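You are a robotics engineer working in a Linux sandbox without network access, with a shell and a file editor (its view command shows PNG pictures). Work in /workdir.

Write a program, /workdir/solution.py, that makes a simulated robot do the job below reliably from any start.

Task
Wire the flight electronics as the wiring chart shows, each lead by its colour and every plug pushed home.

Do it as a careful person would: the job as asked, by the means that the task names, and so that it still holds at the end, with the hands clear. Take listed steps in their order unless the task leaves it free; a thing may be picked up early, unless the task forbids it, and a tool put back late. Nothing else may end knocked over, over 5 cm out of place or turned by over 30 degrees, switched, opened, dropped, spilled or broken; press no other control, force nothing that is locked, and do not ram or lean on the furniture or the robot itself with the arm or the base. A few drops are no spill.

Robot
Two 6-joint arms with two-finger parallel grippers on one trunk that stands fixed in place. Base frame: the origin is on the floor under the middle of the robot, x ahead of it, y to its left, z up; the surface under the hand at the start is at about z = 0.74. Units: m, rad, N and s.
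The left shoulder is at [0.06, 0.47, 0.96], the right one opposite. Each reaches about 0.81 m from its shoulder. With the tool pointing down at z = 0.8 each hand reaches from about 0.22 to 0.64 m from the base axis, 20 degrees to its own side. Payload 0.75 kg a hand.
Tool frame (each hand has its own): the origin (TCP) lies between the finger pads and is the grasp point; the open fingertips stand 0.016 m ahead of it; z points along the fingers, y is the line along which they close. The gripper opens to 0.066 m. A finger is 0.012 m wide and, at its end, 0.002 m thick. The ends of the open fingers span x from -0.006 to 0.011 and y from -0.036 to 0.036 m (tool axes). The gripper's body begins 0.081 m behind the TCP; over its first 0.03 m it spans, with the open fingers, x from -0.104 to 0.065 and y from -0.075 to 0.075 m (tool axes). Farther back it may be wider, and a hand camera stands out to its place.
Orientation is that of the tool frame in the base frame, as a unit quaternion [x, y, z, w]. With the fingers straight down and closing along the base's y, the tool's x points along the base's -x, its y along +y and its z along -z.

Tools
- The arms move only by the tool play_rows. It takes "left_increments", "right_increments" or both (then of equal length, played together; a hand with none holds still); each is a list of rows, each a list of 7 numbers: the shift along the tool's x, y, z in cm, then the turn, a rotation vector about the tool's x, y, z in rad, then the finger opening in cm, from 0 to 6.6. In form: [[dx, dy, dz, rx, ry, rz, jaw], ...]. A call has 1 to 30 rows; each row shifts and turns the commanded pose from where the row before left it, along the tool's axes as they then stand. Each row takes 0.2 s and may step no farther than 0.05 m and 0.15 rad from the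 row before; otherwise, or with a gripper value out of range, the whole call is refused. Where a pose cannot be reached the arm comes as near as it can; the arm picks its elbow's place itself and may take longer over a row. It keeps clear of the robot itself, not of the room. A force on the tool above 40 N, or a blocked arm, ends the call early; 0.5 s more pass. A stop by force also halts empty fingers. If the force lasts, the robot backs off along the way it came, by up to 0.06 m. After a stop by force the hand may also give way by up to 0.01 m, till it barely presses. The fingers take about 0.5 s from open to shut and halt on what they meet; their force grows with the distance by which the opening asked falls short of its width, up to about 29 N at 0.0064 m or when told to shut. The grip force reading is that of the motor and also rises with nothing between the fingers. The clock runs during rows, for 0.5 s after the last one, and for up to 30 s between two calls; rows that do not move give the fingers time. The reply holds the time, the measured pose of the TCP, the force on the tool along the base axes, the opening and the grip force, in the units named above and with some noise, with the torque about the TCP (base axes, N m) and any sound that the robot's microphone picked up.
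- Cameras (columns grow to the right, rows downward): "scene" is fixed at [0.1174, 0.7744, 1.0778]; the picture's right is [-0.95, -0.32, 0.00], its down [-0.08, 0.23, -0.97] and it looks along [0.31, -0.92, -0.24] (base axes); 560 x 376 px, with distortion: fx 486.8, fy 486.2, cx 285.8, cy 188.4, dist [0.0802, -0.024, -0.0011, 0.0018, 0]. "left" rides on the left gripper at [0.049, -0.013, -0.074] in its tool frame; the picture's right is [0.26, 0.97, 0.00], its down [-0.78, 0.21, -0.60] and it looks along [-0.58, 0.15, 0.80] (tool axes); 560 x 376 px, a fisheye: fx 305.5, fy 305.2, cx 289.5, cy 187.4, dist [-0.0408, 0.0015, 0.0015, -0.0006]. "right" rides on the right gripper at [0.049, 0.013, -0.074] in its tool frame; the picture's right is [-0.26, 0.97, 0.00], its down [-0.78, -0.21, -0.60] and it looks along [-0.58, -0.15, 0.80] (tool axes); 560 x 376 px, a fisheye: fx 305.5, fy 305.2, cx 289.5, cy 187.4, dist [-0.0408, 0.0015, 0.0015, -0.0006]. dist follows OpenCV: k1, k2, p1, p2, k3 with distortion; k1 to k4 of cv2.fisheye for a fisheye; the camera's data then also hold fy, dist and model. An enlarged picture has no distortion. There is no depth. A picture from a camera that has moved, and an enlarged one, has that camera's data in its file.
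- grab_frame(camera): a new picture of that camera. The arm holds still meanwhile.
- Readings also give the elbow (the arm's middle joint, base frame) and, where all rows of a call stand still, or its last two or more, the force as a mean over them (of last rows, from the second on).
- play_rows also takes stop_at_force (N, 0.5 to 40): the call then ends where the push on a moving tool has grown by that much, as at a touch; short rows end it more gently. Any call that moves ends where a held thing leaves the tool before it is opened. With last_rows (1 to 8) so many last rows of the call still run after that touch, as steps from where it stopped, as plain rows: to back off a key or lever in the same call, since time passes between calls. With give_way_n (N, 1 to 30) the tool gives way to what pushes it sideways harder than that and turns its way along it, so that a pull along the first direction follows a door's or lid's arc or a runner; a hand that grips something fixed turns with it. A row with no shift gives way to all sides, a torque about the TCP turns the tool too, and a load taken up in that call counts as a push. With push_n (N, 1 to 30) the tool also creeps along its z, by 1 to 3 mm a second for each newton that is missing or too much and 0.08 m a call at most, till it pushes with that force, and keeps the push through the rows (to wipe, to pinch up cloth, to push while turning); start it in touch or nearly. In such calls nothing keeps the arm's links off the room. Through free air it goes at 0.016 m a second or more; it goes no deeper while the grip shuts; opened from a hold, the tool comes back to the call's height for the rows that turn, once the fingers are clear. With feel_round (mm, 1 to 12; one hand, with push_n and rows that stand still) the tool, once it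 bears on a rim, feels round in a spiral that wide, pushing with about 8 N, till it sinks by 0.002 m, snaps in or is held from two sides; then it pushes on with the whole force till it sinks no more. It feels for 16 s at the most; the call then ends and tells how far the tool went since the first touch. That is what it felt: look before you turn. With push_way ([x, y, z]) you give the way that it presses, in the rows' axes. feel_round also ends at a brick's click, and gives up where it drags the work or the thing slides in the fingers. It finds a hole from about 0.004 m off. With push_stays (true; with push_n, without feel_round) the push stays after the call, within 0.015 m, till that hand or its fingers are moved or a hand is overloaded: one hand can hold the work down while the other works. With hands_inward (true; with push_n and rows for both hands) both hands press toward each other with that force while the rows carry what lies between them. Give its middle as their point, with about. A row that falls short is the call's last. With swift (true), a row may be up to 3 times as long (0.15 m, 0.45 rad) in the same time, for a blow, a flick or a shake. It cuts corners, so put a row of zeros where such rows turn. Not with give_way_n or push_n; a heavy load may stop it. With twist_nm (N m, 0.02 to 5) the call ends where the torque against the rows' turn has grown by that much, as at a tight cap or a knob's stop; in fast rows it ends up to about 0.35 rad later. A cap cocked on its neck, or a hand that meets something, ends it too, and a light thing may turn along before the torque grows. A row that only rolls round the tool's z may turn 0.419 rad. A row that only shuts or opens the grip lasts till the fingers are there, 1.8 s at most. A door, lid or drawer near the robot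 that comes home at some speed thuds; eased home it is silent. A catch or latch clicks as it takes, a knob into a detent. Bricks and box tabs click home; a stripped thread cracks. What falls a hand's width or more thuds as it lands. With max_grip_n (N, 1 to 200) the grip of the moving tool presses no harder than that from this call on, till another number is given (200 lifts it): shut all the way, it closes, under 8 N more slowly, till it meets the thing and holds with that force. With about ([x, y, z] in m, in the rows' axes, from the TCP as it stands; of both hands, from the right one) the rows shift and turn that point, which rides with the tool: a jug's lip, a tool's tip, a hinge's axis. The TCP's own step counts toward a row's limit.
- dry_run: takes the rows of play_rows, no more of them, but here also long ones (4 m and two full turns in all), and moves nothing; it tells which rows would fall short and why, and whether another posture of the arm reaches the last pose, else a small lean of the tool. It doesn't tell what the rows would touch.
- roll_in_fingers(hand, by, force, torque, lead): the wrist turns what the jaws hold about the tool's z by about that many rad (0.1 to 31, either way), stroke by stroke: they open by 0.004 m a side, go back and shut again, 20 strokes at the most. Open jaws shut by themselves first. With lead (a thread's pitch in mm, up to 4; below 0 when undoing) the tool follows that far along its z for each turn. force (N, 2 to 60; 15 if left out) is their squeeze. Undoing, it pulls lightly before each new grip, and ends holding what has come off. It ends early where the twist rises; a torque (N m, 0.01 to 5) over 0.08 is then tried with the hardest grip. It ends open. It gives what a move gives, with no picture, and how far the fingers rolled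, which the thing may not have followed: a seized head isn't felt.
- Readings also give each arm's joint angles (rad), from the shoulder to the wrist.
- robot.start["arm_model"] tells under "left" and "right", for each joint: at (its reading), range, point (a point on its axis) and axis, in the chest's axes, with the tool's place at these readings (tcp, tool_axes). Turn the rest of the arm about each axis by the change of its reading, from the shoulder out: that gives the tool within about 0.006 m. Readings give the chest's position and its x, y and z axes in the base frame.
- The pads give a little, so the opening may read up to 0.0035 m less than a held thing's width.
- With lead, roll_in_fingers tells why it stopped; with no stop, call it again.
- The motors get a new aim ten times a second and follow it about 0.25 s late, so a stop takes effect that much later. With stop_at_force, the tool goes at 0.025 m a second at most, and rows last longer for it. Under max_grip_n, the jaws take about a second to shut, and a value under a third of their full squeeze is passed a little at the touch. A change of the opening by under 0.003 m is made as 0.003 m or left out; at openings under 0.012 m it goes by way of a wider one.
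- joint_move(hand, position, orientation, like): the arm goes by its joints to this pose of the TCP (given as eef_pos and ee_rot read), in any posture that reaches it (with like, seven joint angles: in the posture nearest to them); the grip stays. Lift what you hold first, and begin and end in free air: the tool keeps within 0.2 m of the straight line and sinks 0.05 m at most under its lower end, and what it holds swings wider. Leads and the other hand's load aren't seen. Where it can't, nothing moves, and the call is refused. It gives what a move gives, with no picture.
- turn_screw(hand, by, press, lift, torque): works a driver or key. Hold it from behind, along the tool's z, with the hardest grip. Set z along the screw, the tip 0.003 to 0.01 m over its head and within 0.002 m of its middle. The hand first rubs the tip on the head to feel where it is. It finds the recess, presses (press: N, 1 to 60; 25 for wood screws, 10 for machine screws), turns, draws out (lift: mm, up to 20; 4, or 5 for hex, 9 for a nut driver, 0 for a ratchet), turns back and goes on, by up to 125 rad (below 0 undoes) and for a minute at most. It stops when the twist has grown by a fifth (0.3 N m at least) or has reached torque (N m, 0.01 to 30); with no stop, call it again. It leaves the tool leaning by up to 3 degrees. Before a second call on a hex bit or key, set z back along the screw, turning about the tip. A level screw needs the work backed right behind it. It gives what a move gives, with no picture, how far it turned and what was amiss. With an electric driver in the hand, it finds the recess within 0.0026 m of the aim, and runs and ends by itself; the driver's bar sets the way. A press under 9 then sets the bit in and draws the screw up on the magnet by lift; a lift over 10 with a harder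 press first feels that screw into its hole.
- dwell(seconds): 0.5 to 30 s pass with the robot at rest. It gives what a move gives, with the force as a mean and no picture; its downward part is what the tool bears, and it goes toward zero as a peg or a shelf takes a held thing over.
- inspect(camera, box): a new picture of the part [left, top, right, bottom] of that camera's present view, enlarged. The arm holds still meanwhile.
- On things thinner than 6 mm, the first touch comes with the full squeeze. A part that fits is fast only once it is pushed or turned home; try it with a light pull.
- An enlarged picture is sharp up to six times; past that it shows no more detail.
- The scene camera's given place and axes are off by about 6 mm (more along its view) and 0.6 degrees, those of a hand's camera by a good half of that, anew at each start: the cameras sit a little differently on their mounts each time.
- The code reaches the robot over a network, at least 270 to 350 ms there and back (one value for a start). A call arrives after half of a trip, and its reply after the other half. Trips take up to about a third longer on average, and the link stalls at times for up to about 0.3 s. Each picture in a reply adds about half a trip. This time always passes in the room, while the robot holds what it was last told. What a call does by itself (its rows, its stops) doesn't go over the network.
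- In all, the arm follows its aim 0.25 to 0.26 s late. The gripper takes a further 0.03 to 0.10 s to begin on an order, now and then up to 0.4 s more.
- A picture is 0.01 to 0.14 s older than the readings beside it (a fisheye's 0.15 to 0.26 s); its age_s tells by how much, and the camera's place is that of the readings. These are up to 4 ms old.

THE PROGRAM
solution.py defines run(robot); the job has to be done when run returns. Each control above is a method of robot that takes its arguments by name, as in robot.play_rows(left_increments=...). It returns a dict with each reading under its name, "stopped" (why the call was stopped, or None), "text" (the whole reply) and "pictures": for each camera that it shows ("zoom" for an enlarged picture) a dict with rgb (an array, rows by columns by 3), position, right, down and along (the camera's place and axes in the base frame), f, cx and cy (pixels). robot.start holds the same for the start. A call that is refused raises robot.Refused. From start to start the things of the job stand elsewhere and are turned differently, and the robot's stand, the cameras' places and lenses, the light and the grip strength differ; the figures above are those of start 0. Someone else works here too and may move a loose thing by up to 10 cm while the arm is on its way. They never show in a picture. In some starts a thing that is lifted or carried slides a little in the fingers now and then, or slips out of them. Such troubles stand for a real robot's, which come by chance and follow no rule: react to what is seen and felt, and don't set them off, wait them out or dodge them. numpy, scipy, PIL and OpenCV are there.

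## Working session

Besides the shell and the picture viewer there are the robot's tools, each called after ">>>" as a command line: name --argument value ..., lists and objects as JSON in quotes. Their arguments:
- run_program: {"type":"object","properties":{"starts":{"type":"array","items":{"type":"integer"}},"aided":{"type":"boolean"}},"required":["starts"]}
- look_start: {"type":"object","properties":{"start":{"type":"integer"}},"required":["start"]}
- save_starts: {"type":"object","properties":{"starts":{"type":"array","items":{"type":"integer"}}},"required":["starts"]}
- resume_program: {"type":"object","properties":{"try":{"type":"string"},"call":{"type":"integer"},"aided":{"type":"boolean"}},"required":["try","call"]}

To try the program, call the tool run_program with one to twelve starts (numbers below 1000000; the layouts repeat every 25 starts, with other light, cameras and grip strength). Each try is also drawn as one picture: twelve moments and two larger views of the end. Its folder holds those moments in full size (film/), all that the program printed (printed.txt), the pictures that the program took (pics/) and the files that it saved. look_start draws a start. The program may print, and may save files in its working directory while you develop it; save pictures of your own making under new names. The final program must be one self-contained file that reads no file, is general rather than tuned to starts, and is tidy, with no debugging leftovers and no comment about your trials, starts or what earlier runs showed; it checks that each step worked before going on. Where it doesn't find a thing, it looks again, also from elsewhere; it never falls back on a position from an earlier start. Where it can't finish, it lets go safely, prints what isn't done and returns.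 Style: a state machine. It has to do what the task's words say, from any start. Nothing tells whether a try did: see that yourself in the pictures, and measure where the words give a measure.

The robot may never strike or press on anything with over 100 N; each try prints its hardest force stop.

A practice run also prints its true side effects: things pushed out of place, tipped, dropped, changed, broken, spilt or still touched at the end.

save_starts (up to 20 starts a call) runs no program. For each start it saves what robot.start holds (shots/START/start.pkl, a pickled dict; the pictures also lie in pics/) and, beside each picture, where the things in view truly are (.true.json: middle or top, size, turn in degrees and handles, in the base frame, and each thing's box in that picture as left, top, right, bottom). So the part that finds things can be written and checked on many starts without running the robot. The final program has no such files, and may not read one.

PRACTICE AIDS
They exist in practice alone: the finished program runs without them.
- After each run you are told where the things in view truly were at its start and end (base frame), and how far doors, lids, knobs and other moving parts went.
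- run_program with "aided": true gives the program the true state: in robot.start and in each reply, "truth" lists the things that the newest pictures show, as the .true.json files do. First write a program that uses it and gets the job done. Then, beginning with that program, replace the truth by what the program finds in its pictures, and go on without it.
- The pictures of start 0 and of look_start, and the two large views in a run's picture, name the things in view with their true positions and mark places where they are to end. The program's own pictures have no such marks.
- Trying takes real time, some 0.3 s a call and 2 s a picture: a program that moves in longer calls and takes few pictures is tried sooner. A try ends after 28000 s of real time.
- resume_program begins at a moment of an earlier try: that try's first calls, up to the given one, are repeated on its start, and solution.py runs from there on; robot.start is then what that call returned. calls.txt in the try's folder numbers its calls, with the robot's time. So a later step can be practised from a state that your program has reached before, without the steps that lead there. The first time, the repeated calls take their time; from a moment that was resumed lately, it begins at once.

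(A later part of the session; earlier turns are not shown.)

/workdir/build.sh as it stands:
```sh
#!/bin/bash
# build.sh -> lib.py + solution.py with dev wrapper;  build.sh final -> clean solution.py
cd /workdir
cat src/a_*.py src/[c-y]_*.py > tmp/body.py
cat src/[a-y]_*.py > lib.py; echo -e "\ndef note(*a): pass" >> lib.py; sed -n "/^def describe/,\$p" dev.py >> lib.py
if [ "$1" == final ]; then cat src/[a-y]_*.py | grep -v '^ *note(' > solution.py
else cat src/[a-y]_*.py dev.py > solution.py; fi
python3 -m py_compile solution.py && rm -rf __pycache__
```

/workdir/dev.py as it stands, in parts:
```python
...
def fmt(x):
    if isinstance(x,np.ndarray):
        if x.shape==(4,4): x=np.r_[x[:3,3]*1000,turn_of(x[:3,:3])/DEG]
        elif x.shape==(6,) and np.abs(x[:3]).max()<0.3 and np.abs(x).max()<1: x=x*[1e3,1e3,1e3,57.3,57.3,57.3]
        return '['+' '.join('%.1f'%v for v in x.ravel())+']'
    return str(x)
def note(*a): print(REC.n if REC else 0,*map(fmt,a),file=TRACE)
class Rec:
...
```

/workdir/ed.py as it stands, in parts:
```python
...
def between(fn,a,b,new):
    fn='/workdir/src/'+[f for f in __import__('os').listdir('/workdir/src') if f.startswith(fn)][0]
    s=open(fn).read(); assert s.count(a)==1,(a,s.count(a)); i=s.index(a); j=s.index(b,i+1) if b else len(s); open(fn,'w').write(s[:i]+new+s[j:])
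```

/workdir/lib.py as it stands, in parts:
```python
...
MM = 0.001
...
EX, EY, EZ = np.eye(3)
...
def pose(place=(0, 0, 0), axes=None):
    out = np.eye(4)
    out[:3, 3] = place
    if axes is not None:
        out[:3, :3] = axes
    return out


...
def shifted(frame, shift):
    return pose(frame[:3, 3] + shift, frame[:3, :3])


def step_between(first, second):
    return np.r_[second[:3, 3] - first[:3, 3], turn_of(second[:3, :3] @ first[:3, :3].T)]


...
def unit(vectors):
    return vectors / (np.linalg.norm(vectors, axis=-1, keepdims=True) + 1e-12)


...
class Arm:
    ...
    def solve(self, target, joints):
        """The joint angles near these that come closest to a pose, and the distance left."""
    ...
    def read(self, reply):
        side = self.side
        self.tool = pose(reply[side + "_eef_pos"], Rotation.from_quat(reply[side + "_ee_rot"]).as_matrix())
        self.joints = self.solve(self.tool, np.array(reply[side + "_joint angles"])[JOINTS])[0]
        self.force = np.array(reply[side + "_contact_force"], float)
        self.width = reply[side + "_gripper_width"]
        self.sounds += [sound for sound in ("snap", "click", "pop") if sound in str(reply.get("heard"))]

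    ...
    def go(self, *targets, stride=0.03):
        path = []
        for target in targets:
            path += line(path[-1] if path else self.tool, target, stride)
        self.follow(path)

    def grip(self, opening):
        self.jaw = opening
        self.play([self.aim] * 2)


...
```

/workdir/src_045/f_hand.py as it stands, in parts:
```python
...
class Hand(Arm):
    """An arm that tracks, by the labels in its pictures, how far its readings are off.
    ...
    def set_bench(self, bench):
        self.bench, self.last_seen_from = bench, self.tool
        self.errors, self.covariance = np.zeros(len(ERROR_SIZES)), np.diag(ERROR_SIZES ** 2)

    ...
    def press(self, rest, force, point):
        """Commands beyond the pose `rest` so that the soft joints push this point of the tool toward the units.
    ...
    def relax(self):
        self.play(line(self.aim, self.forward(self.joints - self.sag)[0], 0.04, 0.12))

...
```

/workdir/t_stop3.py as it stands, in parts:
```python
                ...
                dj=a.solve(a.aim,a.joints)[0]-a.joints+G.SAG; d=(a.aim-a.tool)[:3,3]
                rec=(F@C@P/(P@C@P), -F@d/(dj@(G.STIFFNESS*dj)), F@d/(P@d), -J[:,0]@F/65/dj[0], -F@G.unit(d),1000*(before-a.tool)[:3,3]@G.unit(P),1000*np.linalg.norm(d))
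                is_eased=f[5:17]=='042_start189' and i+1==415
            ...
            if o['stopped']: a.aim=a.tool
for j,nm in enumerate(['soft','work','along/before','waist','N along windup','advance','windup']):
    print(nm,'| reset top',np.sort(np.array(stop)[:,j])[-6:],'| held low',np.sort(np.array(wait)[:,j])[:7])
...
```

```bash
cd /workdir; cat > e2.py <<'E'
from ed import *
between('f_','''            self.confirm_push(slopes''','''            note("EASED")''','''            self.confirm_push()

    def confirm_push(self):
        """Near its force limit the robot may take a push off untold. Then the force falls with no way made."""
        push, before, wind_up = self.force, self.tool, (self.aim - self.tool)[:3, 3]
        self.play([self.aim] * 2)
        note("WAITED", push, self.force, step_between(before, self.tool), "%.2f" % (self.force @ wind_up / (push @ wind_up)))
        if self.force @ wind_up > 0.4 * push @ wind_up and (before - self.tool)[:3, 3] @ unit(push) < 1.5 * MM:
''')
E
PYTHONPATH=. python3 e2.py; grep -A13 "def confirm_push" src/f_hand.py | grep -v "note("; cat >> t_stop3.py <<'E'
E
cp dev_clean.py dev.py; cat >> dev.py <<'E'
def run(robot):
    global REC
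    REC=Rec(robot)
    hand=Hand(REC,'left'); hand.jaw=0.0; hand.set_bench(pose([0.563,0,0.737]))
    play=hand.play
    def fake(aims):
        hand.aim=aims[-1]; hand.aim_joints=hand.solve(hand.aim,hand.joints)[0]; hand.force=np.array(robot.start['left_contact_force']); hand.play=play
    hand.play=fake; before=hand.tool
    try: hand.press(hand.tool,21,np.array([0,0,0.01]))
    except Halted as e: print('halted',e)
    hand.relax(); print('moved',fmt(step_between(before,hand.tool)),hand.force)
    hand.grip(0.02); hand.go(shifted(hand.tool,0.04*EZ),stride=0.015); print('rose',fmt(step_between(before,hand.tool)),hand.force)
    print(TRACE.getvalue())
E
./build.sh; cat > t_pd.py <<'E'
exec(open('t_stop3.py').read().replace("-F@G.unit(d),","-P@G.unit(d),").replace("'N along windup'","'N before'"))
E
python3 t_pd.py | grep "N before"
```

```text
    def confirm_push(self):
        """Near its force limit the robot may take a push off untold. Then the force falls with no way made."""
        push, before, wind_up = self.force, self.tool, (self.aim - self.tool)[:3, 3]
        self.play([self.aim] * 2)
        if self.force @ wind_up > 0.4 * push @ wind_up and (before - self.tool)[:3, 3] @ unit(push) < 1.5 * MM:
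            self.aim, self.aim_joints = self.tool, self.joints
            raise Halted("the push was taken off")

    def relax(self):
        self.play(line(self.aim, self.forward(self.joints - self.sag)[0], 0.04, 0.12))

    def photograph(self, points=None, widest=140):
N before | reset top [13.98 14.15 14.51 14.65 14.84 15.11] | held low [7.25 7.56 8.   8.27 8.34 9.06 9.12]
```

>>> resume_program --try "035_start183" --call 567

```text
start 183: the program ran to its end; ended at 1043 s after 6 calls; force stops 0; side effects: none; picture: runs/046_start183/film.png
truly, at the start (base frame, m): green lead middle [0.386, 0.091, 0.742]; green plug middle [0.507, 0.124, 0.745], turned -88.0 degrees; green plug middle [0.509, 0.068, 0.745], turned -88.0 degrees; blue lead middle [0.345, 0.177, 0.742]; blue plug middle [0.463, 0.213, 0.745], turned -86.0 degrees; blue plug middle [0.467, 0.157, 0.745], turned -86.0 degrees; red lead middle [0.36, -0.166, 0.743]; red plug middle [0.481, -0.165, 0.746], turned -99.0 degrees; red plug middle [0.473, -0.22, 0.746], turned -104.0 degrees; yellow lead middle [0.366, -0.076, 0.743]; yellow plug middle [0.47, -0.006, 0.746], turned -69.0 degrees; yellow plug middle [0.489, -0.058, 0.746], turned -72.0 degrees; orange lead middle [0.388, -0.377, 0.743]; orange plug middle [0.506, -0.361, 0.746], turned -93.0 degrees; orange plug middle [0.51, -0.417, 0.746], turned -97.0 degrees; white lead middle [0.368, -0.303, 0.743]
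truly, at the end (base frame, m): green lead middle [0.41, 0.075, 0.748]; green plug middle [0.519, 0.093, 0.746], turned -101.0 degrees; green plug middle [0.542, 0.048, 0.772], turned -90.0 degrees; blue lead middle [0.428, 0.069, 0.756]; blue plug middle [0.545, 0.13, 0.772], turned -90.0 degrees; blue plug middle [0.545, 0.006, 0.772], turned -90.0 degrees; red lead middle [0.431, -0.111, 0.755]; red plug middle [0.545, -0.036, 0.772], turned -90.0 degrees; red plug middle [0.546, -0.153, 0.772], turned -89.0 degrees; yellow lead middle [0.444, -0.179, 0.757]; yellow plug middle [0.547, -0.078, 0.772], turned -90.0 degrees; orange lead middle [0.427, -0.226, 0.757]; orange plug middle [0.545, -0.197, 0.773], turned -90.0 degrees; white lead middle [0.427, -0.41, 0.756]; white plug middle [0.545, -0.445, 0.772], turned -90.0 degrees; wiring chart middle [0.769, -0.125, 0.883], turned -87.0 degrees
halted the push was taken off
moved [-0.8 0.0 0.1 0.2 0.1 -0.3] [-9.7  8.9 -3.1]
rose [0.9 0.7 41.6 0.5 -0.0 -0.0] [ 7.7 -7.6 -5. ]
3 WAITED [-36.1 17.7 1.0] [8.7 -9.2 1.4] [-0.2 0.0 -0.1 0.0 0.0 0.0] -0.04
3 EASED
```

```bash
cd /workdir; cp dev_clean.py dev.py; ./build.sh final; cp solution.py sol_final.py; rm -rf src_045; cp -r src src_047; grep -c -E "note\(|traceback|pickle" solution.py; awk 'length>120' solution.py | wc -l; md5sum solution.py
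```

```text
0
0
d943fa92bf79e5c0665ca9411a45e941  solution.py
```

>>> run_program --starts '[211,212,213,214,215,216,217,218,219,220,221,222]'

```text
start 211: the program ran to its end; ended at 834 s after 494 calls; force stops 0; side effects: none; picture: runs/047_start211/film.png
truly, at the start (base frame, m): green lead middle [0.381, 0.078, 0.742]; green plug middle [0.512, 0.074, 0.745], turned -100.0 degrees; green plug middle [0.488, 0.027, 0.745], turned -107.0 degrees; blue lead middle [0.391, 0.287, 0.742]; blue plug middle [0.511, 0.259, 0.745], turned -117.0 degrees; blue plug middle [0.486, 0.208, 0.745], turned -117.0 degrees; red lead middle [0.306, -0.173, 0.742]; red plug middle [0.429, -0.158, 0.746], turned -96.0 degrees; red plug middle [0.423, -0.214, 0.746], turned -96.0 degrees; yellow lead middle [0.378, -0.009, 0.742]; yellow plug middle [0.499, -0.028, 0.746], turned -106.0 degrees; yellow plug middle [0.483, -0.082, 0.746], turned -115.0 degrees; orange lead middle [0.324, -0.423, 0.742]; orange plug middle [0.445, -0.397, 0.746], turned -91.0 degrees; orange plug middle [0.444, -0.453, 0.746], turned -91.0 degrees; white lead middle [0.286, -0.301, 0.742]
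truly, at the end (base frame, m): green lead middle [0.433, 0.119, 0.757]; green plug middle [0.548, 0.22, 0.772], turned -90.0 degrees; green plug middle [0.548, 0.048, 0.772], turned -90.0 degrees; blue lead middle [0.43, 0.086, 0.756]; blue plug middle [0.545, 0.13, 0.772], turned -90.0 degrees; blue plug middle [0.545, 0.006, 0.773], turned -91.0 degrees; red lead middle [0.428, -0.103, 0.755]; red plug middle [0.546, -0.036, 0.772], turned -90.0 degrees; red plug middle [0.546, -0.153, 0.772], turned -89.0 degrees; yellow lead middle [0.439, -0.196, 0.758]; yellow plug middle [0.547, -0.078, 0.772], turned -90.0 degrees; yellow plug middle [0.547, -0.315, 0.772], turned -90.0 degrees; orange lead middle [0.427, -0.226, 0.755]; orange plug middle [0.545, -0.197, 0.773], turned -89.0 degrees; orange plug middle [0.546, -0.272, 0.772], turned -90.0 degrees; white lead middle [0.427, -0.41, 0.757]

start 212: the program ran to its end; ended at 1055 s after 611 calls; force stops 0; side effects: none; picture: runs/047_start212/film.png
truly, at the start (base frame, m): green lead middle [0.318, 0.007, 0.744]; green plug middle [0.407, 0.086, 0.745], turned -62.0 degrees; green plug middle [0.447, 0.04, 0.746], turned -67.0 degrees; blue lead middle [0.359, 0.189, 0.742]; blue plug middle [0.48, 0.214, 0.745], turned -91.0 degrees; blue plug middle [0.478, 0.158, 0.745], turned -91.0 degrees; red lead middle [0.311, -0.21, 0.742]; red plug middle [0.423, -0.157, 0.746], turned -78.0 degrees; red plug middle [0.434, -0.212, 0.746], turned -78.0 degrees; yellow lead middle [0.343, -0.022, 0.743]; yellow plug middle [0.468, -0.041, 0.746], turned -111.0 degrees; yellow plug middle [0.445, -0.092, 0.746], turned -112.0 degrees; orange lead middle [0.388, -0.422, 0.742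]; orange plug middle [0.511, -0.435, 0.746], turned -109.0 degrees; orange plug middle [0.493, -0.488, 0.746], turned -109.0 degrees; white lead middle [0.315, -0.312, 0.742]
truly, at the end (base frame, m): green lead middle [0.431, 0.131, 0.756]; green plug middle [0.548, 0.22, 0.772], turned -91.0 degrees; green plug middle [0.547, 0.048, 0.772], turned -90.0 degrees; blue lead middle [0.429, 0.083, 0.755]; blue plug middle [0.545, 0.13, 0.772], turned -90.0 degrees; blue plug middle [0.545, 0.006, 0.772], turned -90.0 degrees; red lead middle [0.428, -0.104, 0.755]; red plug middle [0.546, -0.036, 0.772], turned -90.0 degrees; red plug middle [0.546, -0.153, 0.772], turned -89.0 degrees; yellow lead middle [0.439, -0.196, 0.758]; yellow plug middle [0.547, -0.078, 0.772], turned -90.0 degrees; yellow plug middle [0.547, -0.315, 0.772], turned -90.0 degrees; orange lead middle [0.427, -0.227, 0.755]; orange plug middle [0.545, -0.197, 0.773], turned -89.0 degrees; orange plug middle [0.546, -0.272, 0.773], turned -90.0 degrees; white lead middle [0.427, -0.393, 0.756]

start 213: the program ran to its end; ended at 797 s after 494 calls; force stops 0; side effects: none; picture: runs/047_start213/film.png
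truly, at the start (base frame, m): green lead middle [0.388, 0.122, 0.742]; green plug middle [0.513, 0.116, 0.745], turned -106.0 degrees; green plug middle [0.499, 0.062, 0.745], turned -106.0 degrees; blue lead middle [0.359, 0.237, 0.742]; blue plug middle [0.481, 0.256, 0.745], turned -94.0 degrees; blue plug middle [0.476, 0.2, 0.745], turned -94.0 degrees; red lead middle [0.365, -0.164, 0.742]; red plug middle [0.487, -0.146, 0.746], turned -95.0 degrees; red plug middle [0.482, -0.201, 0.746], turned -95.0 degrees; yellow lead middle [0.34, -0.024, 0.742]; yellow plug middle [0.463, -0.05, 0.746], turned -115.0 degrees; yellow plug middle [0.439, -0.101, 0.746], turned -115.0 degrees; orange lead middle [0.348, -0.393, 0.742]; orange plug middle [0.466, -0.429, 0.746], turned -120.0 degrees; orange plug middle [0.438, -0.477, 0.746], turned -120.0 degrees; white lead middle [0.271, -0.236, 0.742]
truly, at the end (base frame, m): green lead middle [0.432, 0.129, 0.755]; green plug middle [0.548, 0.22, 0.772], turned -90.0 degrees; green plug middle [0.548, 0.048, 0.772], turned -90.0 degrees; blue lead middle [0.428, 0.07, 0.756]; blue plug middle [0.545, 0.13, 0.772], turned -90.0 degrees; blue plug middle [0.545, 0.006, 0.772], turned -91.0 degrees; red lead middle [0.429, -0.108, 0.754]; red plug middle [0.546, -0.037, 0.772], turned -89.0 degrees; red plug middle [0.545, -0.154, 0.773], turned -89.0 degrees; yellow lead middle [0.439, -0.193, 0.758]; yellow plug middle [0.547, -0.079, 0.772], turned -90.0 degrees; yellow plug middle [0.547, -0.315, 0.773], turned -92.0 degrees; orange lead middle [0.427, -0.226, 0.755]; orange plug middle [0.545, -0.197, 0.773], turned -90.0 degrees; white lead middle [0.427, -0.41, 0.757]; white plug middle [0.545, -0.358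, 0.773], turned -90.0 degrees

start 214: the program ran to its end; ended at 801 s after 480 calls; force stops 0; side effects: none; picture: runs/047_start214/film.png
truly, at the start (base frame, m): green lead middle [0.378, 0.104, 0.742]; green plug middle [0.503, 0.119, 0.745], turned -96.0 degrees; green plug middle [0.497, 0.064, 0.745], turned -96.0 degrees; blue lead middle [0.364, 0.254, 0.742]; blue plug middle [0.487, 0.239, 0.745], turned -110.0 degrees; blue plug middle [0.467, 0.186, 0.745], turned -110.0 degrees; red lead middle [0.367, -0.196, 0.742]; red plug middle [0.482, -0.15, 0.746], turned -81.0 degrees; red plug middle [0.49, -0.205, 0.746], turned -81.0 degrees; yellow lead middle [0.391, -0.035, 0.742]; yellow plug middle [0.513, -0.008, 0.746], turned -91.0 degrees; yellow plug middle [0.512, -0.064, 0.746], turned -91.0 degrees; orange lead middle [0.266, -0.324, 0.741]; orange plug middle [0.384, -0.358, 0.746], turned -119.0 degrees; orange plug middle [0.357, -0.406, 0.746], turned -119.0 degrees; white lead middle [0.384, -0.372, 0.746]
truly, at the end (base frame, m): green lead middle [0.431, 0.132, 0.757]; green plug middle [0.548, 0.22, 0.772], turned -90.0 degrees; green plug middle [0.548, 0.048, 0.772], turned -90.0 degrees; blue lead middle [0.43, 0.084, 0.756]; blue plug middle [0.545, 0.13, 0.772], turned -90.0 degrees; blue plug middle [0.545, 0.006, 0.772], turned -91.0 degrees; red lead middle [0.428, -0.104, 0.756]; red plug middle [0.544, -0.036, 0.772], turned -89.0 degrees; red plug middle [0.545, -0.153, 0.773], turned -91.0 degrees; yellow lead middle [0.439, -0.196, 0.758]; yellow plug middle [0.547, -0.079, 0.772], turned -89.0 degrees; yellow plug middle [0.547, -0.315, 0.772], turned -90.0 degrees; orange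 lead middle [0.427, -0.226, 0.755]; orange plug middle [0.545, -0.197, 0.773], turned -90.0 degrees; orange plug middle [0.545, -0.272, 0.773], turned -90.0 degrees; white lead middle [0.428, -0.412, 0.758]

start 215: the program ran to its end; ended at 891 s after 541 calls; force stops 0; side effects: none; picture: runs/047_start215/film.png
truly, at the start (base frame, m): green lead middle [0.383, 0.022, 0.742]; green plug middle [0.509, 0.017, 0.745], turned -105.0 degrees; green plug middle [0.494, -0.037, 0.745], turned -105.0 degrees; blue lead middle [0.344, 0.147, 0.742]; blue plug middle [0.465, 0.171, 0.745], turned -92.0 degrees; blue plug middle [0.463, 0.115, 0.745], turned -92.0 degrees; red lead middle [0.371, -0.289, 0.742]; red plug middle [0.453, -0.197, 0.746], turned -55.0 degrees; red plug middle [0.486, -0.242, 0.746], turned -55.0 degrees; yellow lead middle [0.337, -0.084, 0.742]; yellow plug middle [0.462, -0.09, 0.746], turned -106.0 degrees; yellow plug middle [0.447, -0.144, 0.746], turned -106.0 degrees; orange lead middle [0.399, -0.536, 0.742]; orange plug middle [0.515, -0.493, 0.746], turned -83.0 degrees; orange plug middle [0.522, -0.548, 0.746], turned -83.0 degrees; white lead middle [0.349, -0.406, 0.742]
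truly, at the end (base frame, m): green lead middle [0.431, 0.082, 0.757]; green plug middle [0.548, 0.17, 0.772], turned -91.0 degrees; green plug middle [0.548, -0.002, 0.772], turned -90.0 degrees; blue lead middle [0.429, 0.033, 0.755]; blue plug middle [0.545, 0.08, 0.772], turned -90.0 degrees; blue plug middle [0.545, -0.044, 0.772], turned -91.0 degrees; red lead middle [0.428, -0.153, 0.756]; red plug middle [0.546, -0.086, 0.772], turned -90.0 degrees; red plug middle [0.545, -0.203, 0.773], turned -90.0 degrees; yellow lead middle [0.439, -0.246, 0.759]; yellow plug middle [0.547, -0.128, 0.772], turned -90.0 degrees; yellow plug middle [0.547, -0.365, 0.773], turned -90.0 degrees; orange lead middle [0.427, -0.275, 0.756]; orange plug middle [0.545, -0.247, 0.773], turned -90.0 degrees; orange plug middle [0.545, -0.322, 0.773], turned -90.0 degrees; white lead middle [0.427, -0.443, 0.757]

start 216: the program ran to its end; ended at 833 s after 496 calls; force stops 1, the hardest at 40 N; side effects: none; picture: runs/047_start216/film.png
truly, at the start (base frame, m): green lead middle [0.387, 0.131, 0.742]; green plug middle [0.509, 0.098, 0.745], turned -118.0 degrees; green plug middle [0.483, 0.049, 0.745], turned -118.0 degrees; blue lead middle [0.387, 0.231, 0.742]; blue plug middle [0.506, 0.262, 0.745], turned -88.0 degrees; blue plug middle [0.508, 0.206, 0.745], turned -88.0 degrees; red lead middle [0.304, -0.191, 0.743]; red plug middle [0.404, -0.107, 0.746], turned -61.0 degrees; red plug middle [0.425, -0.181, 0.746], turned -71.0 degrees; yellow lead middle [0.37, -0.106, 0.742]; yellow plug middle [0.494, -0.076, 0.746], turned -85.0 degrees; yellow plug middle [0.49, -0.133, 0.746], turned -84.0 degrees; orange lead middle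 [0.343, -0.468, 0.742]; orange plug middle [0.439, -0.39, 0.746], turned -64.0 degrees; orange plug middle [0.464, -0.44, 0.746], turned -64.0 degrees; white lead middle [0.32, -0.373, 0.742]
truly, at the end (base frame, m): green lead middle [0.433, 0.119, 0.756]; green plug middle [0.548, 0.22, 0.772], turned -90.0 degrees; green plug middle [0.548, 0.048, 0.772], turned -90.0 degrees; blue lead middle [0.431, 0.086, 0.755]; blue plug middle [0.545, 0.13, 0.772], turned -91.0 degrees; blue plug middle [0.545, 0.006, 0.772], turned -90.0 degrees; red lead middle [0.429, -0.106, 0.755]; red plug middle [0.546, -0.036, 0.772], turned -90.0 degrees; red plug middle [0.546, -0.153, 0.773], turned -90.0 degrees; yellow lead middle [0.439, -0.196, 0.758]; yellow plug middle [0.547, -0.078, 0.772], turned -90.0 degrees; yellow plug middle [0.547, -0.315, 0.772], turned -90.0 degrees; orange lead middle [0.427, -0.226, 0.755]; orange plug middle [0.545, -0.197, 0.773], turned -89.0 degrees; orange plug middle [0.546, -0.272, 0.772], turned -89.0 degrees; white lead middle [0.427, -0.41, 0.756]

start 217: the program ran to its end; ended at 861 s after 510 calls; force stops 1, the hardest at 40 N; side effects: none; picture: runs/047_start217/film.png
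truly, at the start (base frame, m): green lead middle [0.353, 0.044, 0.742]; green plug middle [0.456, 0.116, 0.745], turned -68.0 degrees; green plug middle [0.477, 0.064, 0.745], turned -68.0 degrees; blue lead middle [0.344, 0.246, 0.742]; blue plug middle [0.467, 0.231, 0.745], turned -110.0 degrees; blue plug middle [0.447, 0.178, 0.745], turned -110.0 degrees; red lead middle [0.383, -0.258, 0.742]; red plug middle [0.465, -0.167, 0.746], turned -58.0 degrees; red plug middle [0.5, -0.213, 0.746], turned -56.0 degrees; yellow lead middle [0.358, -0.044, 0.742]; yellow plug middle [0.478, -0.007, 0.746], turned -86.0 degrees; yellow plug middle [0.482, -0.063, 0.746], turned -86.0 degrees; orange lead middle [0.317, -0.454, 0.742]; orange plug middle [0.424, -0.391, 0.746], turned -73.0 degrees; orange plug middle [0.441, -0.444, 0.746], turned -73.0 degrees; white lead middle [0.365, -0.314, 0.744]
truly, at the end (base frame, m): green lead middle [0.433, 0.119, 0.756]; green plug middle [0.548, 0.22, 0.772], turned -90.0 degrees; green plug middle [0.548, 0.048, 0.772], turned -90.0 degrees; blue lead middle [0.43, 0.085, 0.755]; blue plug middle [0.545, 0.13, 0.772], turned -90.0 degrees; blue plug middle [0.545, 0.006, 0.772], turned -91.0 degrees; red lead middle [0.428, -0.103, 0.755]; red plug middle [0.546, -0.036, 0.772], turned -90.0 degrees; red plug middle [0.545, -0.153, 0.773], turned -89.0 degrees; yellow lead middle [0.439, -0.196, 0.759]; yellow plug middle [0.547, -0.078, 0.772], turned -90.0 degrees; yellow plug middle [0.547, -0.315, 0.773], turned -90.0 degrees; orange lead middle [0.427, -0.225, 0.755]; orange plug middle [0.545, -0.197, 0.773], turned -90.0 degrees; orange plug middle [0.546, -0.272, 0.773], turned -90.0 degrees; white lead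 middle [0.427, -0.409, 0.757]

start 218: the program ran to its end; ended at 891 s after 570 calls; force stops 0; side effects: none; picture: runs/047_start218/film.png
truly, at the start (base frame, m): green lead middle [0.388, 0.079, 0.742]; green plug middle [0.514, 0.077, 0.745], turned -104.0 degrees; green plug middle [0.501, 0.023, 0.745], turned -104.0 degrees; blue lead middle [0.392, 0.218, 0.742]; blue plug middle [0.515, 0.206, 0.745], turned -109.0 degrees; blue plug middle [0.496, 0.153, 0.745], turned -109.0 degrees; red lead middle [0.361, -0.172, 0.742]; red plug middle [0.485, -0.177, 0.746], turned -105.0 degrees; red plug middle [0.47, -0.231, 0.746], turned -105.0 degrees; yellow lead middle [0.376, -0.031, 0.742]; yellow plug middle [0.497, -0.064, 0.746], turned -118.0 degrees; yellow plug middle [0.47, -0.113, 0.746], turned -118.0 degrees; orange lead middle [0.265, -0.359, 0.743]; orange plug middle [0.383, -0.389, 0.749], turned -115.0 degrees; orange plug middle [0.368, -0.421, 0.746], turned -114.0 degrees; white lead middle [0.336, -0.367, 0.742]
truly, at the end (base frame, m): green lead middle [0.433, 0.124, 0.756]; green plug middle [0.548, 0.22, 0.772], turned -90.0 degrees; green plug middle [0.548, 0.048, 0.772], turned -90.0 degrees; blue lead middle [0.434, 0.097, 0.756]; blue plug middle [0.545, 0.13, 0.772], turned -90.0 degrees; blue plug middle [0.545, 0.007, 0.772], turned -92.0 degrees; red lead middle [0.428, -0.103, 0.755]; red plug middle [0.546, -0.036, 0.772], turned -90.0 degrees; red plug middle [0.545, -0.153, 0.772], turned -90.0 degrees; yellow lead middle [0.439, -0.195, 0.758]; yellow plug middle [0.547, -0.078, 0.772], turned -90.0 degrees; yellow plug middle [0.547, -0.315, 0.772], turned -90.0 degrees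; orange lead middle [0.427, -0.225, 0.755]; orange plug middle [0.545, -0.272, 0.773], turned -91.0 degrees; white lead middle [0.427, -0.41, 0.757]; white plug middle [0.545, -0.358, 0.772], turned -90.0 degrees

start 219: the program ran to its end; ended at 994 s after 560 calls; force stops 0; side effects: none; picture: runs/047_start219/film.png
truly, at the start (base frame, m): green lead middle [0.336, 0.043, 0.742]; green plug middle [0.461, 0.046, 0.745], turned -102.0 degrees; green plug middle [0.45, -0.009, 0.745], turned -102.0 degrees; blue lead middle [0.379, 0.198, 0.742]; blue plug middle [0.501, 0.217, 0.745], turned -94.0 degrees; blue plug middle [0.497, 0.162, 0.745], turned -94.0 degrees; red lead middle [0.391, -0.255, 0.742]; red plug middle [0.487, -0.178, 0.746], turned -64.0 degrees; red plug middle [0.511, -0.228, 0.746], turned -64.0 degrees; yellow lead middle [0.327, -0.13, 0.742]; yellow plug middle [0.435, -0.065, 0.746], turned -72.0 degrees; yellow plug middle [0.452, -0.118, 0.746], turned -72.0 degrees; orange lead middle [0.281, -0.401, 0.742]; orange plug middle [0.393, -0.349, 0.746], turned -78.0 degrees; orange plug middle [0.405, -0.403, 0.746], turned -78.0 degrees; white lead middle [0.367, -0.358, 0.743]
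truly, at the end (base frame, m): green lead middle [0.432, 0.073, 0.756]; green plug middle [0.548, 0.17, 0.772], turned -90.0 degrees; green plug middle [0.548, -0.002, 0.772], turned -90.0 degrees; blue lead middle [0.433, 0.044, 0.755]; blue plug middle [0.546, 0.08, 0.772], turned -90.0 degrees; blue plug middle [0.545, -0.044, 0.772], turned -90.0 degrees; red lead middle [0.429, -0.157, 0.754]; red plug middle [0.546, -0.086, 0.772], turned -90.0 degrees; red plug middle [0.545, -0.203, 0.773], turned -89.0 degrees; yellow lead middle [0.439, -0.244, 0.757]; yellow plug middle [0.547, -0.128, 0.772], turned -90.0 degrees; yellow plug middle [0.547, -0.365, 0.772], turned -90.0 degrees; orange lead middle [0.427, -0.275, 0.754]; orange plug middle [0.545, -0.247, 0.773], turned -90.0 degrees; orange plug middle [0.546, -0.322, 0.772], turned -90.0 degrees; white lead middle [0.428, -0.438, 0.755]

start 220: the program ran to its end; ended at 821 s after 504 calls; force stops 0; side effects: none; picture: runs/047_start220/film.png
truly, at the start (base frame, m): green lead middle [0.363, 0.101, 0.742]; green plug middle [0.489, 0.108, 0.745], turned -100.0 degrees; green plug middle [0.479, 0.053, 0.745], turned -100.0 degrees; blue lead middle [0.343, 0.196, 0.742]; blue plug middle [0.465, 0.219, 0.745], turned -92.0 degrees; blue plug middle [0.462, 0.163, 0.745], turned -92.0 degrees; red lead middle [0.34, -0.188, 0.742]; red plug middle [0.45, -0.132, 0.746], turned -76.0 degrees; red plug middle [0.464, -0.186, 0.746], turned -76.0 degrees; yellow lead middle [0.324, -0.069, 0.742]; yellow plug middle [0.436, -0.013, 0.746], turned -77.0 degrees; yellow plug middle [0.449, -0.068, 0.746], turned -77.0 degrees; orange lead middle [0.313, -0.47, 0.742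]; orange plug middle [0.41, -0.392, 0.746], turned -64.0 degrees; orange plug middle [0.434, -0.442, 0.746], turned -64.0 degrees; white lead middle [0.317, -0.316, 0.742]
truly, at the end (base frame, m): green lead middle [0.433, 0.119, 0.757]; green plug middle [0.548, 0.22, 0.772], turned -90.0 degrees; green plug middle [0.548, 0.048, 0.772], turned -90.0 degrees; blue lead middle [0.43, 0.086, 0.755]; blue plug middle [0.545, 0.13, 0.772], turned -90.0 degrees; blue plug middle [0.545, 0.007, 0.772], turned -91.0 degrees; red lead middle [0.428, -0.101, 0.755]; red plug middle [0.545, -0.036, 0.772], turned -90.0 degrees; yellow lead middle [0.439, -0.196, 0.758]; yellow plug middle [0.547, -0.078, 0.772], turned -90.0 degrees; yellow plug middle [0.547, -0.315, 0.773], turned -90.0 degrees; orange lead middle [0.427, -0.23, 0.754]; white lead middle [0.427, -0.41, 0.756]; white plug middle [0.545, -0.445, 0.772], turned -90.0 degrees; metal pry tool middle [0.549, 0.61, 0.781], turned -90.0 degrees

start 221: the program ran to its end; ended at 860 s after 517 calls; force stops 1, the hardest at 40 N; side effects: none; picture: runs/047_start221/film.png
truly, at the start (base frame, m): green lead middle [0.373, 0.014, 0.742]; green plug middle [0.487, 0.067, 0.745], turned -78.0 degrees; green plug middle [0.499, 0.012, 0.745], turned -78.0 degrees; blue lead middle [0.375, 0.236, 0.742]; blue plug middle [0.497, 0.218, 0.745], turned -111.0 degrees; blue plug middle [0.476, 0.166, 0.745], turned -111.0 degrees; red lead middle [0.356, -0.231, 0.742]; red plug middle [0.461, -0.166, 0.746], turned -71.0 degrees; red plug middle [0.479, -0.22, 0.746], turned -72.0 degrees; yellow lead middle [0.344, -0.131, 0.742]; yellow plug middle [0.44, -0.05, 0.746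], turned -63.0 degrees; yellow plug middle [0.465, -0.1, 0.746], turned -63.0 degrees; orange lead middle [0.374, -0.419, 0.742]; orange plug middle [0.491, -0.38, 0.746], turned -85.0 degrees; orange plug middle [0.497, -0.435, 0.746], turned -85.0 degrees; white lead middle [0.313, -0.287, 0.744]
truly, at the end (base frame, m): green lead middle [0.431, 0.132, 0.757]; green plug middle [0.548, 0.22, 0.772], turned -91.0 degrees; green plug middle [0.548, 0.048, 0.772], turned -90.0 degrees; blue lead middle [0.429, 0.085, 0.756]; blue plug middle [0.545, 0.13, 0.772], turned -90.0 degrees; blue plug middle [0.545, 0.007, 0.772], turned -91.0 degrees; red lead middle [0.428, -0.104, 0.755]; red plug middle [0.546, -0.036, 0.772], turned -90.0 degrees; red plug middle [0.546, -0.153, 0.773], turned -90.0 degrees; yellow lead middle [0.439, -0.195, 0.758]; yellow plug middle [0.548, -0.078, 0.772], turned -90.0 degrees; yellow plug middle [0.547, -0.315, 0.773], turned -90.0 degrees; orange lead middle [0.427, -0.225, 0.755]; orange plug middle [0.546, -0.272, 0.773], turned -91.0 degrees; white lead middle [0.427, -0.41, 0.757]; white plug middle [0.545, -0.358, 0.773], turned -90.0 degrees

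start 222: the program ran to its end; ended at 952 s after 545 calls; force stops 0; side effects: none; picture: runs/047_start222/film.png
truly, at the start (base frame, m): green lead middle [0.365, 0.078, 0.743]; green plug middle [0.489, 0.114, 0.745], turned -93.0 degrees; green plug middle [0.486, 0.059, 0.745], turned -93.0 degrees; blue lead middle [0.276, 0.07, 0.742]; blue plug middle [0.386, 0.126, 0.745], turned -76.0 degrees; blue plug middle [0.4, 0.072, 0.745], turned -76.0 degrees; red lead middle [0.367, -0.173, 0.745]; red plug middle [0.485, -0.176, 0.746], turned -101.0 degrees; red plug middle [0.482, -0.227, 0.746], turned -106.0 degrees; yellow lead middle [0.385, -0.102, 0.742]; yellow plug middle [0.503, -0.053, 0.746], turned -79.0 degrees; yellow plug middle [0.508, -0.108, 0.746], turned -83.0 degrees; orange lead middle [0.362, -0.404, 0.742]; orange plug middle [0.484, -0.421, 0.746], turned -111.0 degrees; orange plug middle [0.465, -0.473, 0.746], turned -111.0 degrees; white lead middle [0.394, -0.245, 0.742]
truly, at the end (base frame, m): green lead middle [0.434, 0.118, 0.756]; green plug middle [0.547, 0.22, 0.772], turned -90.0 degrees; green plug middle [0.548, 0.048, 0.772], turned -90.0 degrees; blue lead middle [0.431, 0.089, 0.755]; blue plug middle [0.546, 0.13, 0.772], turned -90.0 degrees; blue plug middle [0.545, 0.006, 0.772], turned -90.0 degrees; red lead middle [0.429, -0.107, 0.754]; red plug middle [0.545, -0.036, 0.772], turned -89.0 degrees; red plug middle [0.545, -0.153, 0.773], turned -90.0 degrees; yellow lead middle [0.44, -0.194, 0.757]; yellow plug middle [0.547, -0.078, 0.772], turned -90.0 degrees; yellow plug middle [0.547, -0.315, 0.772], turned -90.0 degrees; orange lead middle [0.427, -0.225, 0.755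]; orange plug middle [0.545, -0.197, 0.772], turned -90.0 degrees; orange plug middle [0.545, -0.272, 0.773], turned -90.0 degrees; white lead middle [0.427, -0.411, 0.756]
```

```bash
cd /workdir && md5sum solution.py sol_final.py && wc -l solution.py && ls runs/047_start214 && ls runs/047_start214/pics | grep png | tail -40 && cat mz.py && tail -5 runs/047_start214/printed.txt
```

```text
d943fa92bf79e5c0665ca9411a45e941  solution.py
d943fa92bf79e5c0665ca9411a45e941  sol_final.py
2341 solution.py
calls.txt
film
film.png
pics
printed.txt
solution.py
386_zoom.png
388_zoom.png
392_zoom.png
394_zoom.png
398_zoom.png
413_zoom.png
415_left.png
417_zoom.png
419_zoom.png
424_zoom.png
426_zoom.png
430_zoom.png
442_zoom.png
444_left.png
446_zoom.png
449_zoom.png
453_zoom.png
455_zoom.png
457_zoom.png
461_zoom.png
475_zoom.png
477_left.png
479_zoom.png
481_zoom.png
485_zoom.png
487_zoom.png
491_zoom.png
504_zoom.png
506_zoom.png
508_zoom.png
510_zoom.png
512_zoom.png
515_zoom.png
517_zoom.png
519_zoom.png
521_zoom.png
523_zoom.png
526_zoom.png
528_zoom.png
530_zoom.png
import sys,glob,cv2,numpy as np,os
d,a,b=sys.argv[1],int(sys.argv[2]),int(sys.argv[3]); cols=int(sys.argv[4]) if len(sys.argv)>4 else 6
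fs=[f for f in sorted(glob.glob(d+'/pics/*.png'),key=lambda f:int(os.path.basename(f).split('_')[0])) if a<=int(os.path.basename(f).split('_')[0])<=b]
W=1500//cols; H=W*3//4; t=[]
for f in fs:
    im=cv2.imread(f); s=min(W/im.shape[1],H/im.shape[0]); im=cv2.resize(im,None,fx=s,fy=s,interpolation=cv2.INTER_AREA)
    c=np.zeros((H,W,3),np.uint8); c[:im.shape[0],:im.shape[1]]=im[:H,:W]; cv2.putText(c,os.path.basename(f)[:4],(2,16),0,0.6,(0,255,255),2); t.append(c)
while len(t)%cols: t.append(np.zeros((H,W,3),np.uint8))
cv2.imwrite('tmp/mz.png',np.vstack([np.hstack(t[i:i+cols]) for i in range(0,len(t),cols)]))
```

```bash
cd /workdir && wc -l runs/047_start214/calls.txt && cut -c1-170 runs/047_start214/calls.txt | tail -30
```

```text
480 runs/047_start214/calls.txt
451 754.4 s play_rows
452 755.8 s play_rows
453 756.2 s inspect
454 758.1 s play_rows
455 758.4 s inspect
456 761.1 s play_rows
457 761.4 s inspect
458 764.1 s play_rows
459 764.5 s inspect
460 767.0 s play_rows
461 767.3 s inspect
462 771.5 s play_rows
463 775.9 s play_rows
464 776.2 s inspect
465 778.8 s play_rows
466 779.1 s inspect
467 781.5 s play_rows
468 781.9 s inspect
469 784.4 s play_rows
470 784.7 s inspect
471 787.4 s play_rows
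472 787.7 s inspect
473 790.2 s play_rows
474 790.5 s inspect
475 793.0 s play_rows
476 793.3 s inspect
477 796.0 s play_rows
478 796.3 s inspect
479 799.4 s play_rows
480 801.2 s play_rows
```

```bash
cd /workdir && python3 mz.py runs/047_start214 504 531 4
```

```text
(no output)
```

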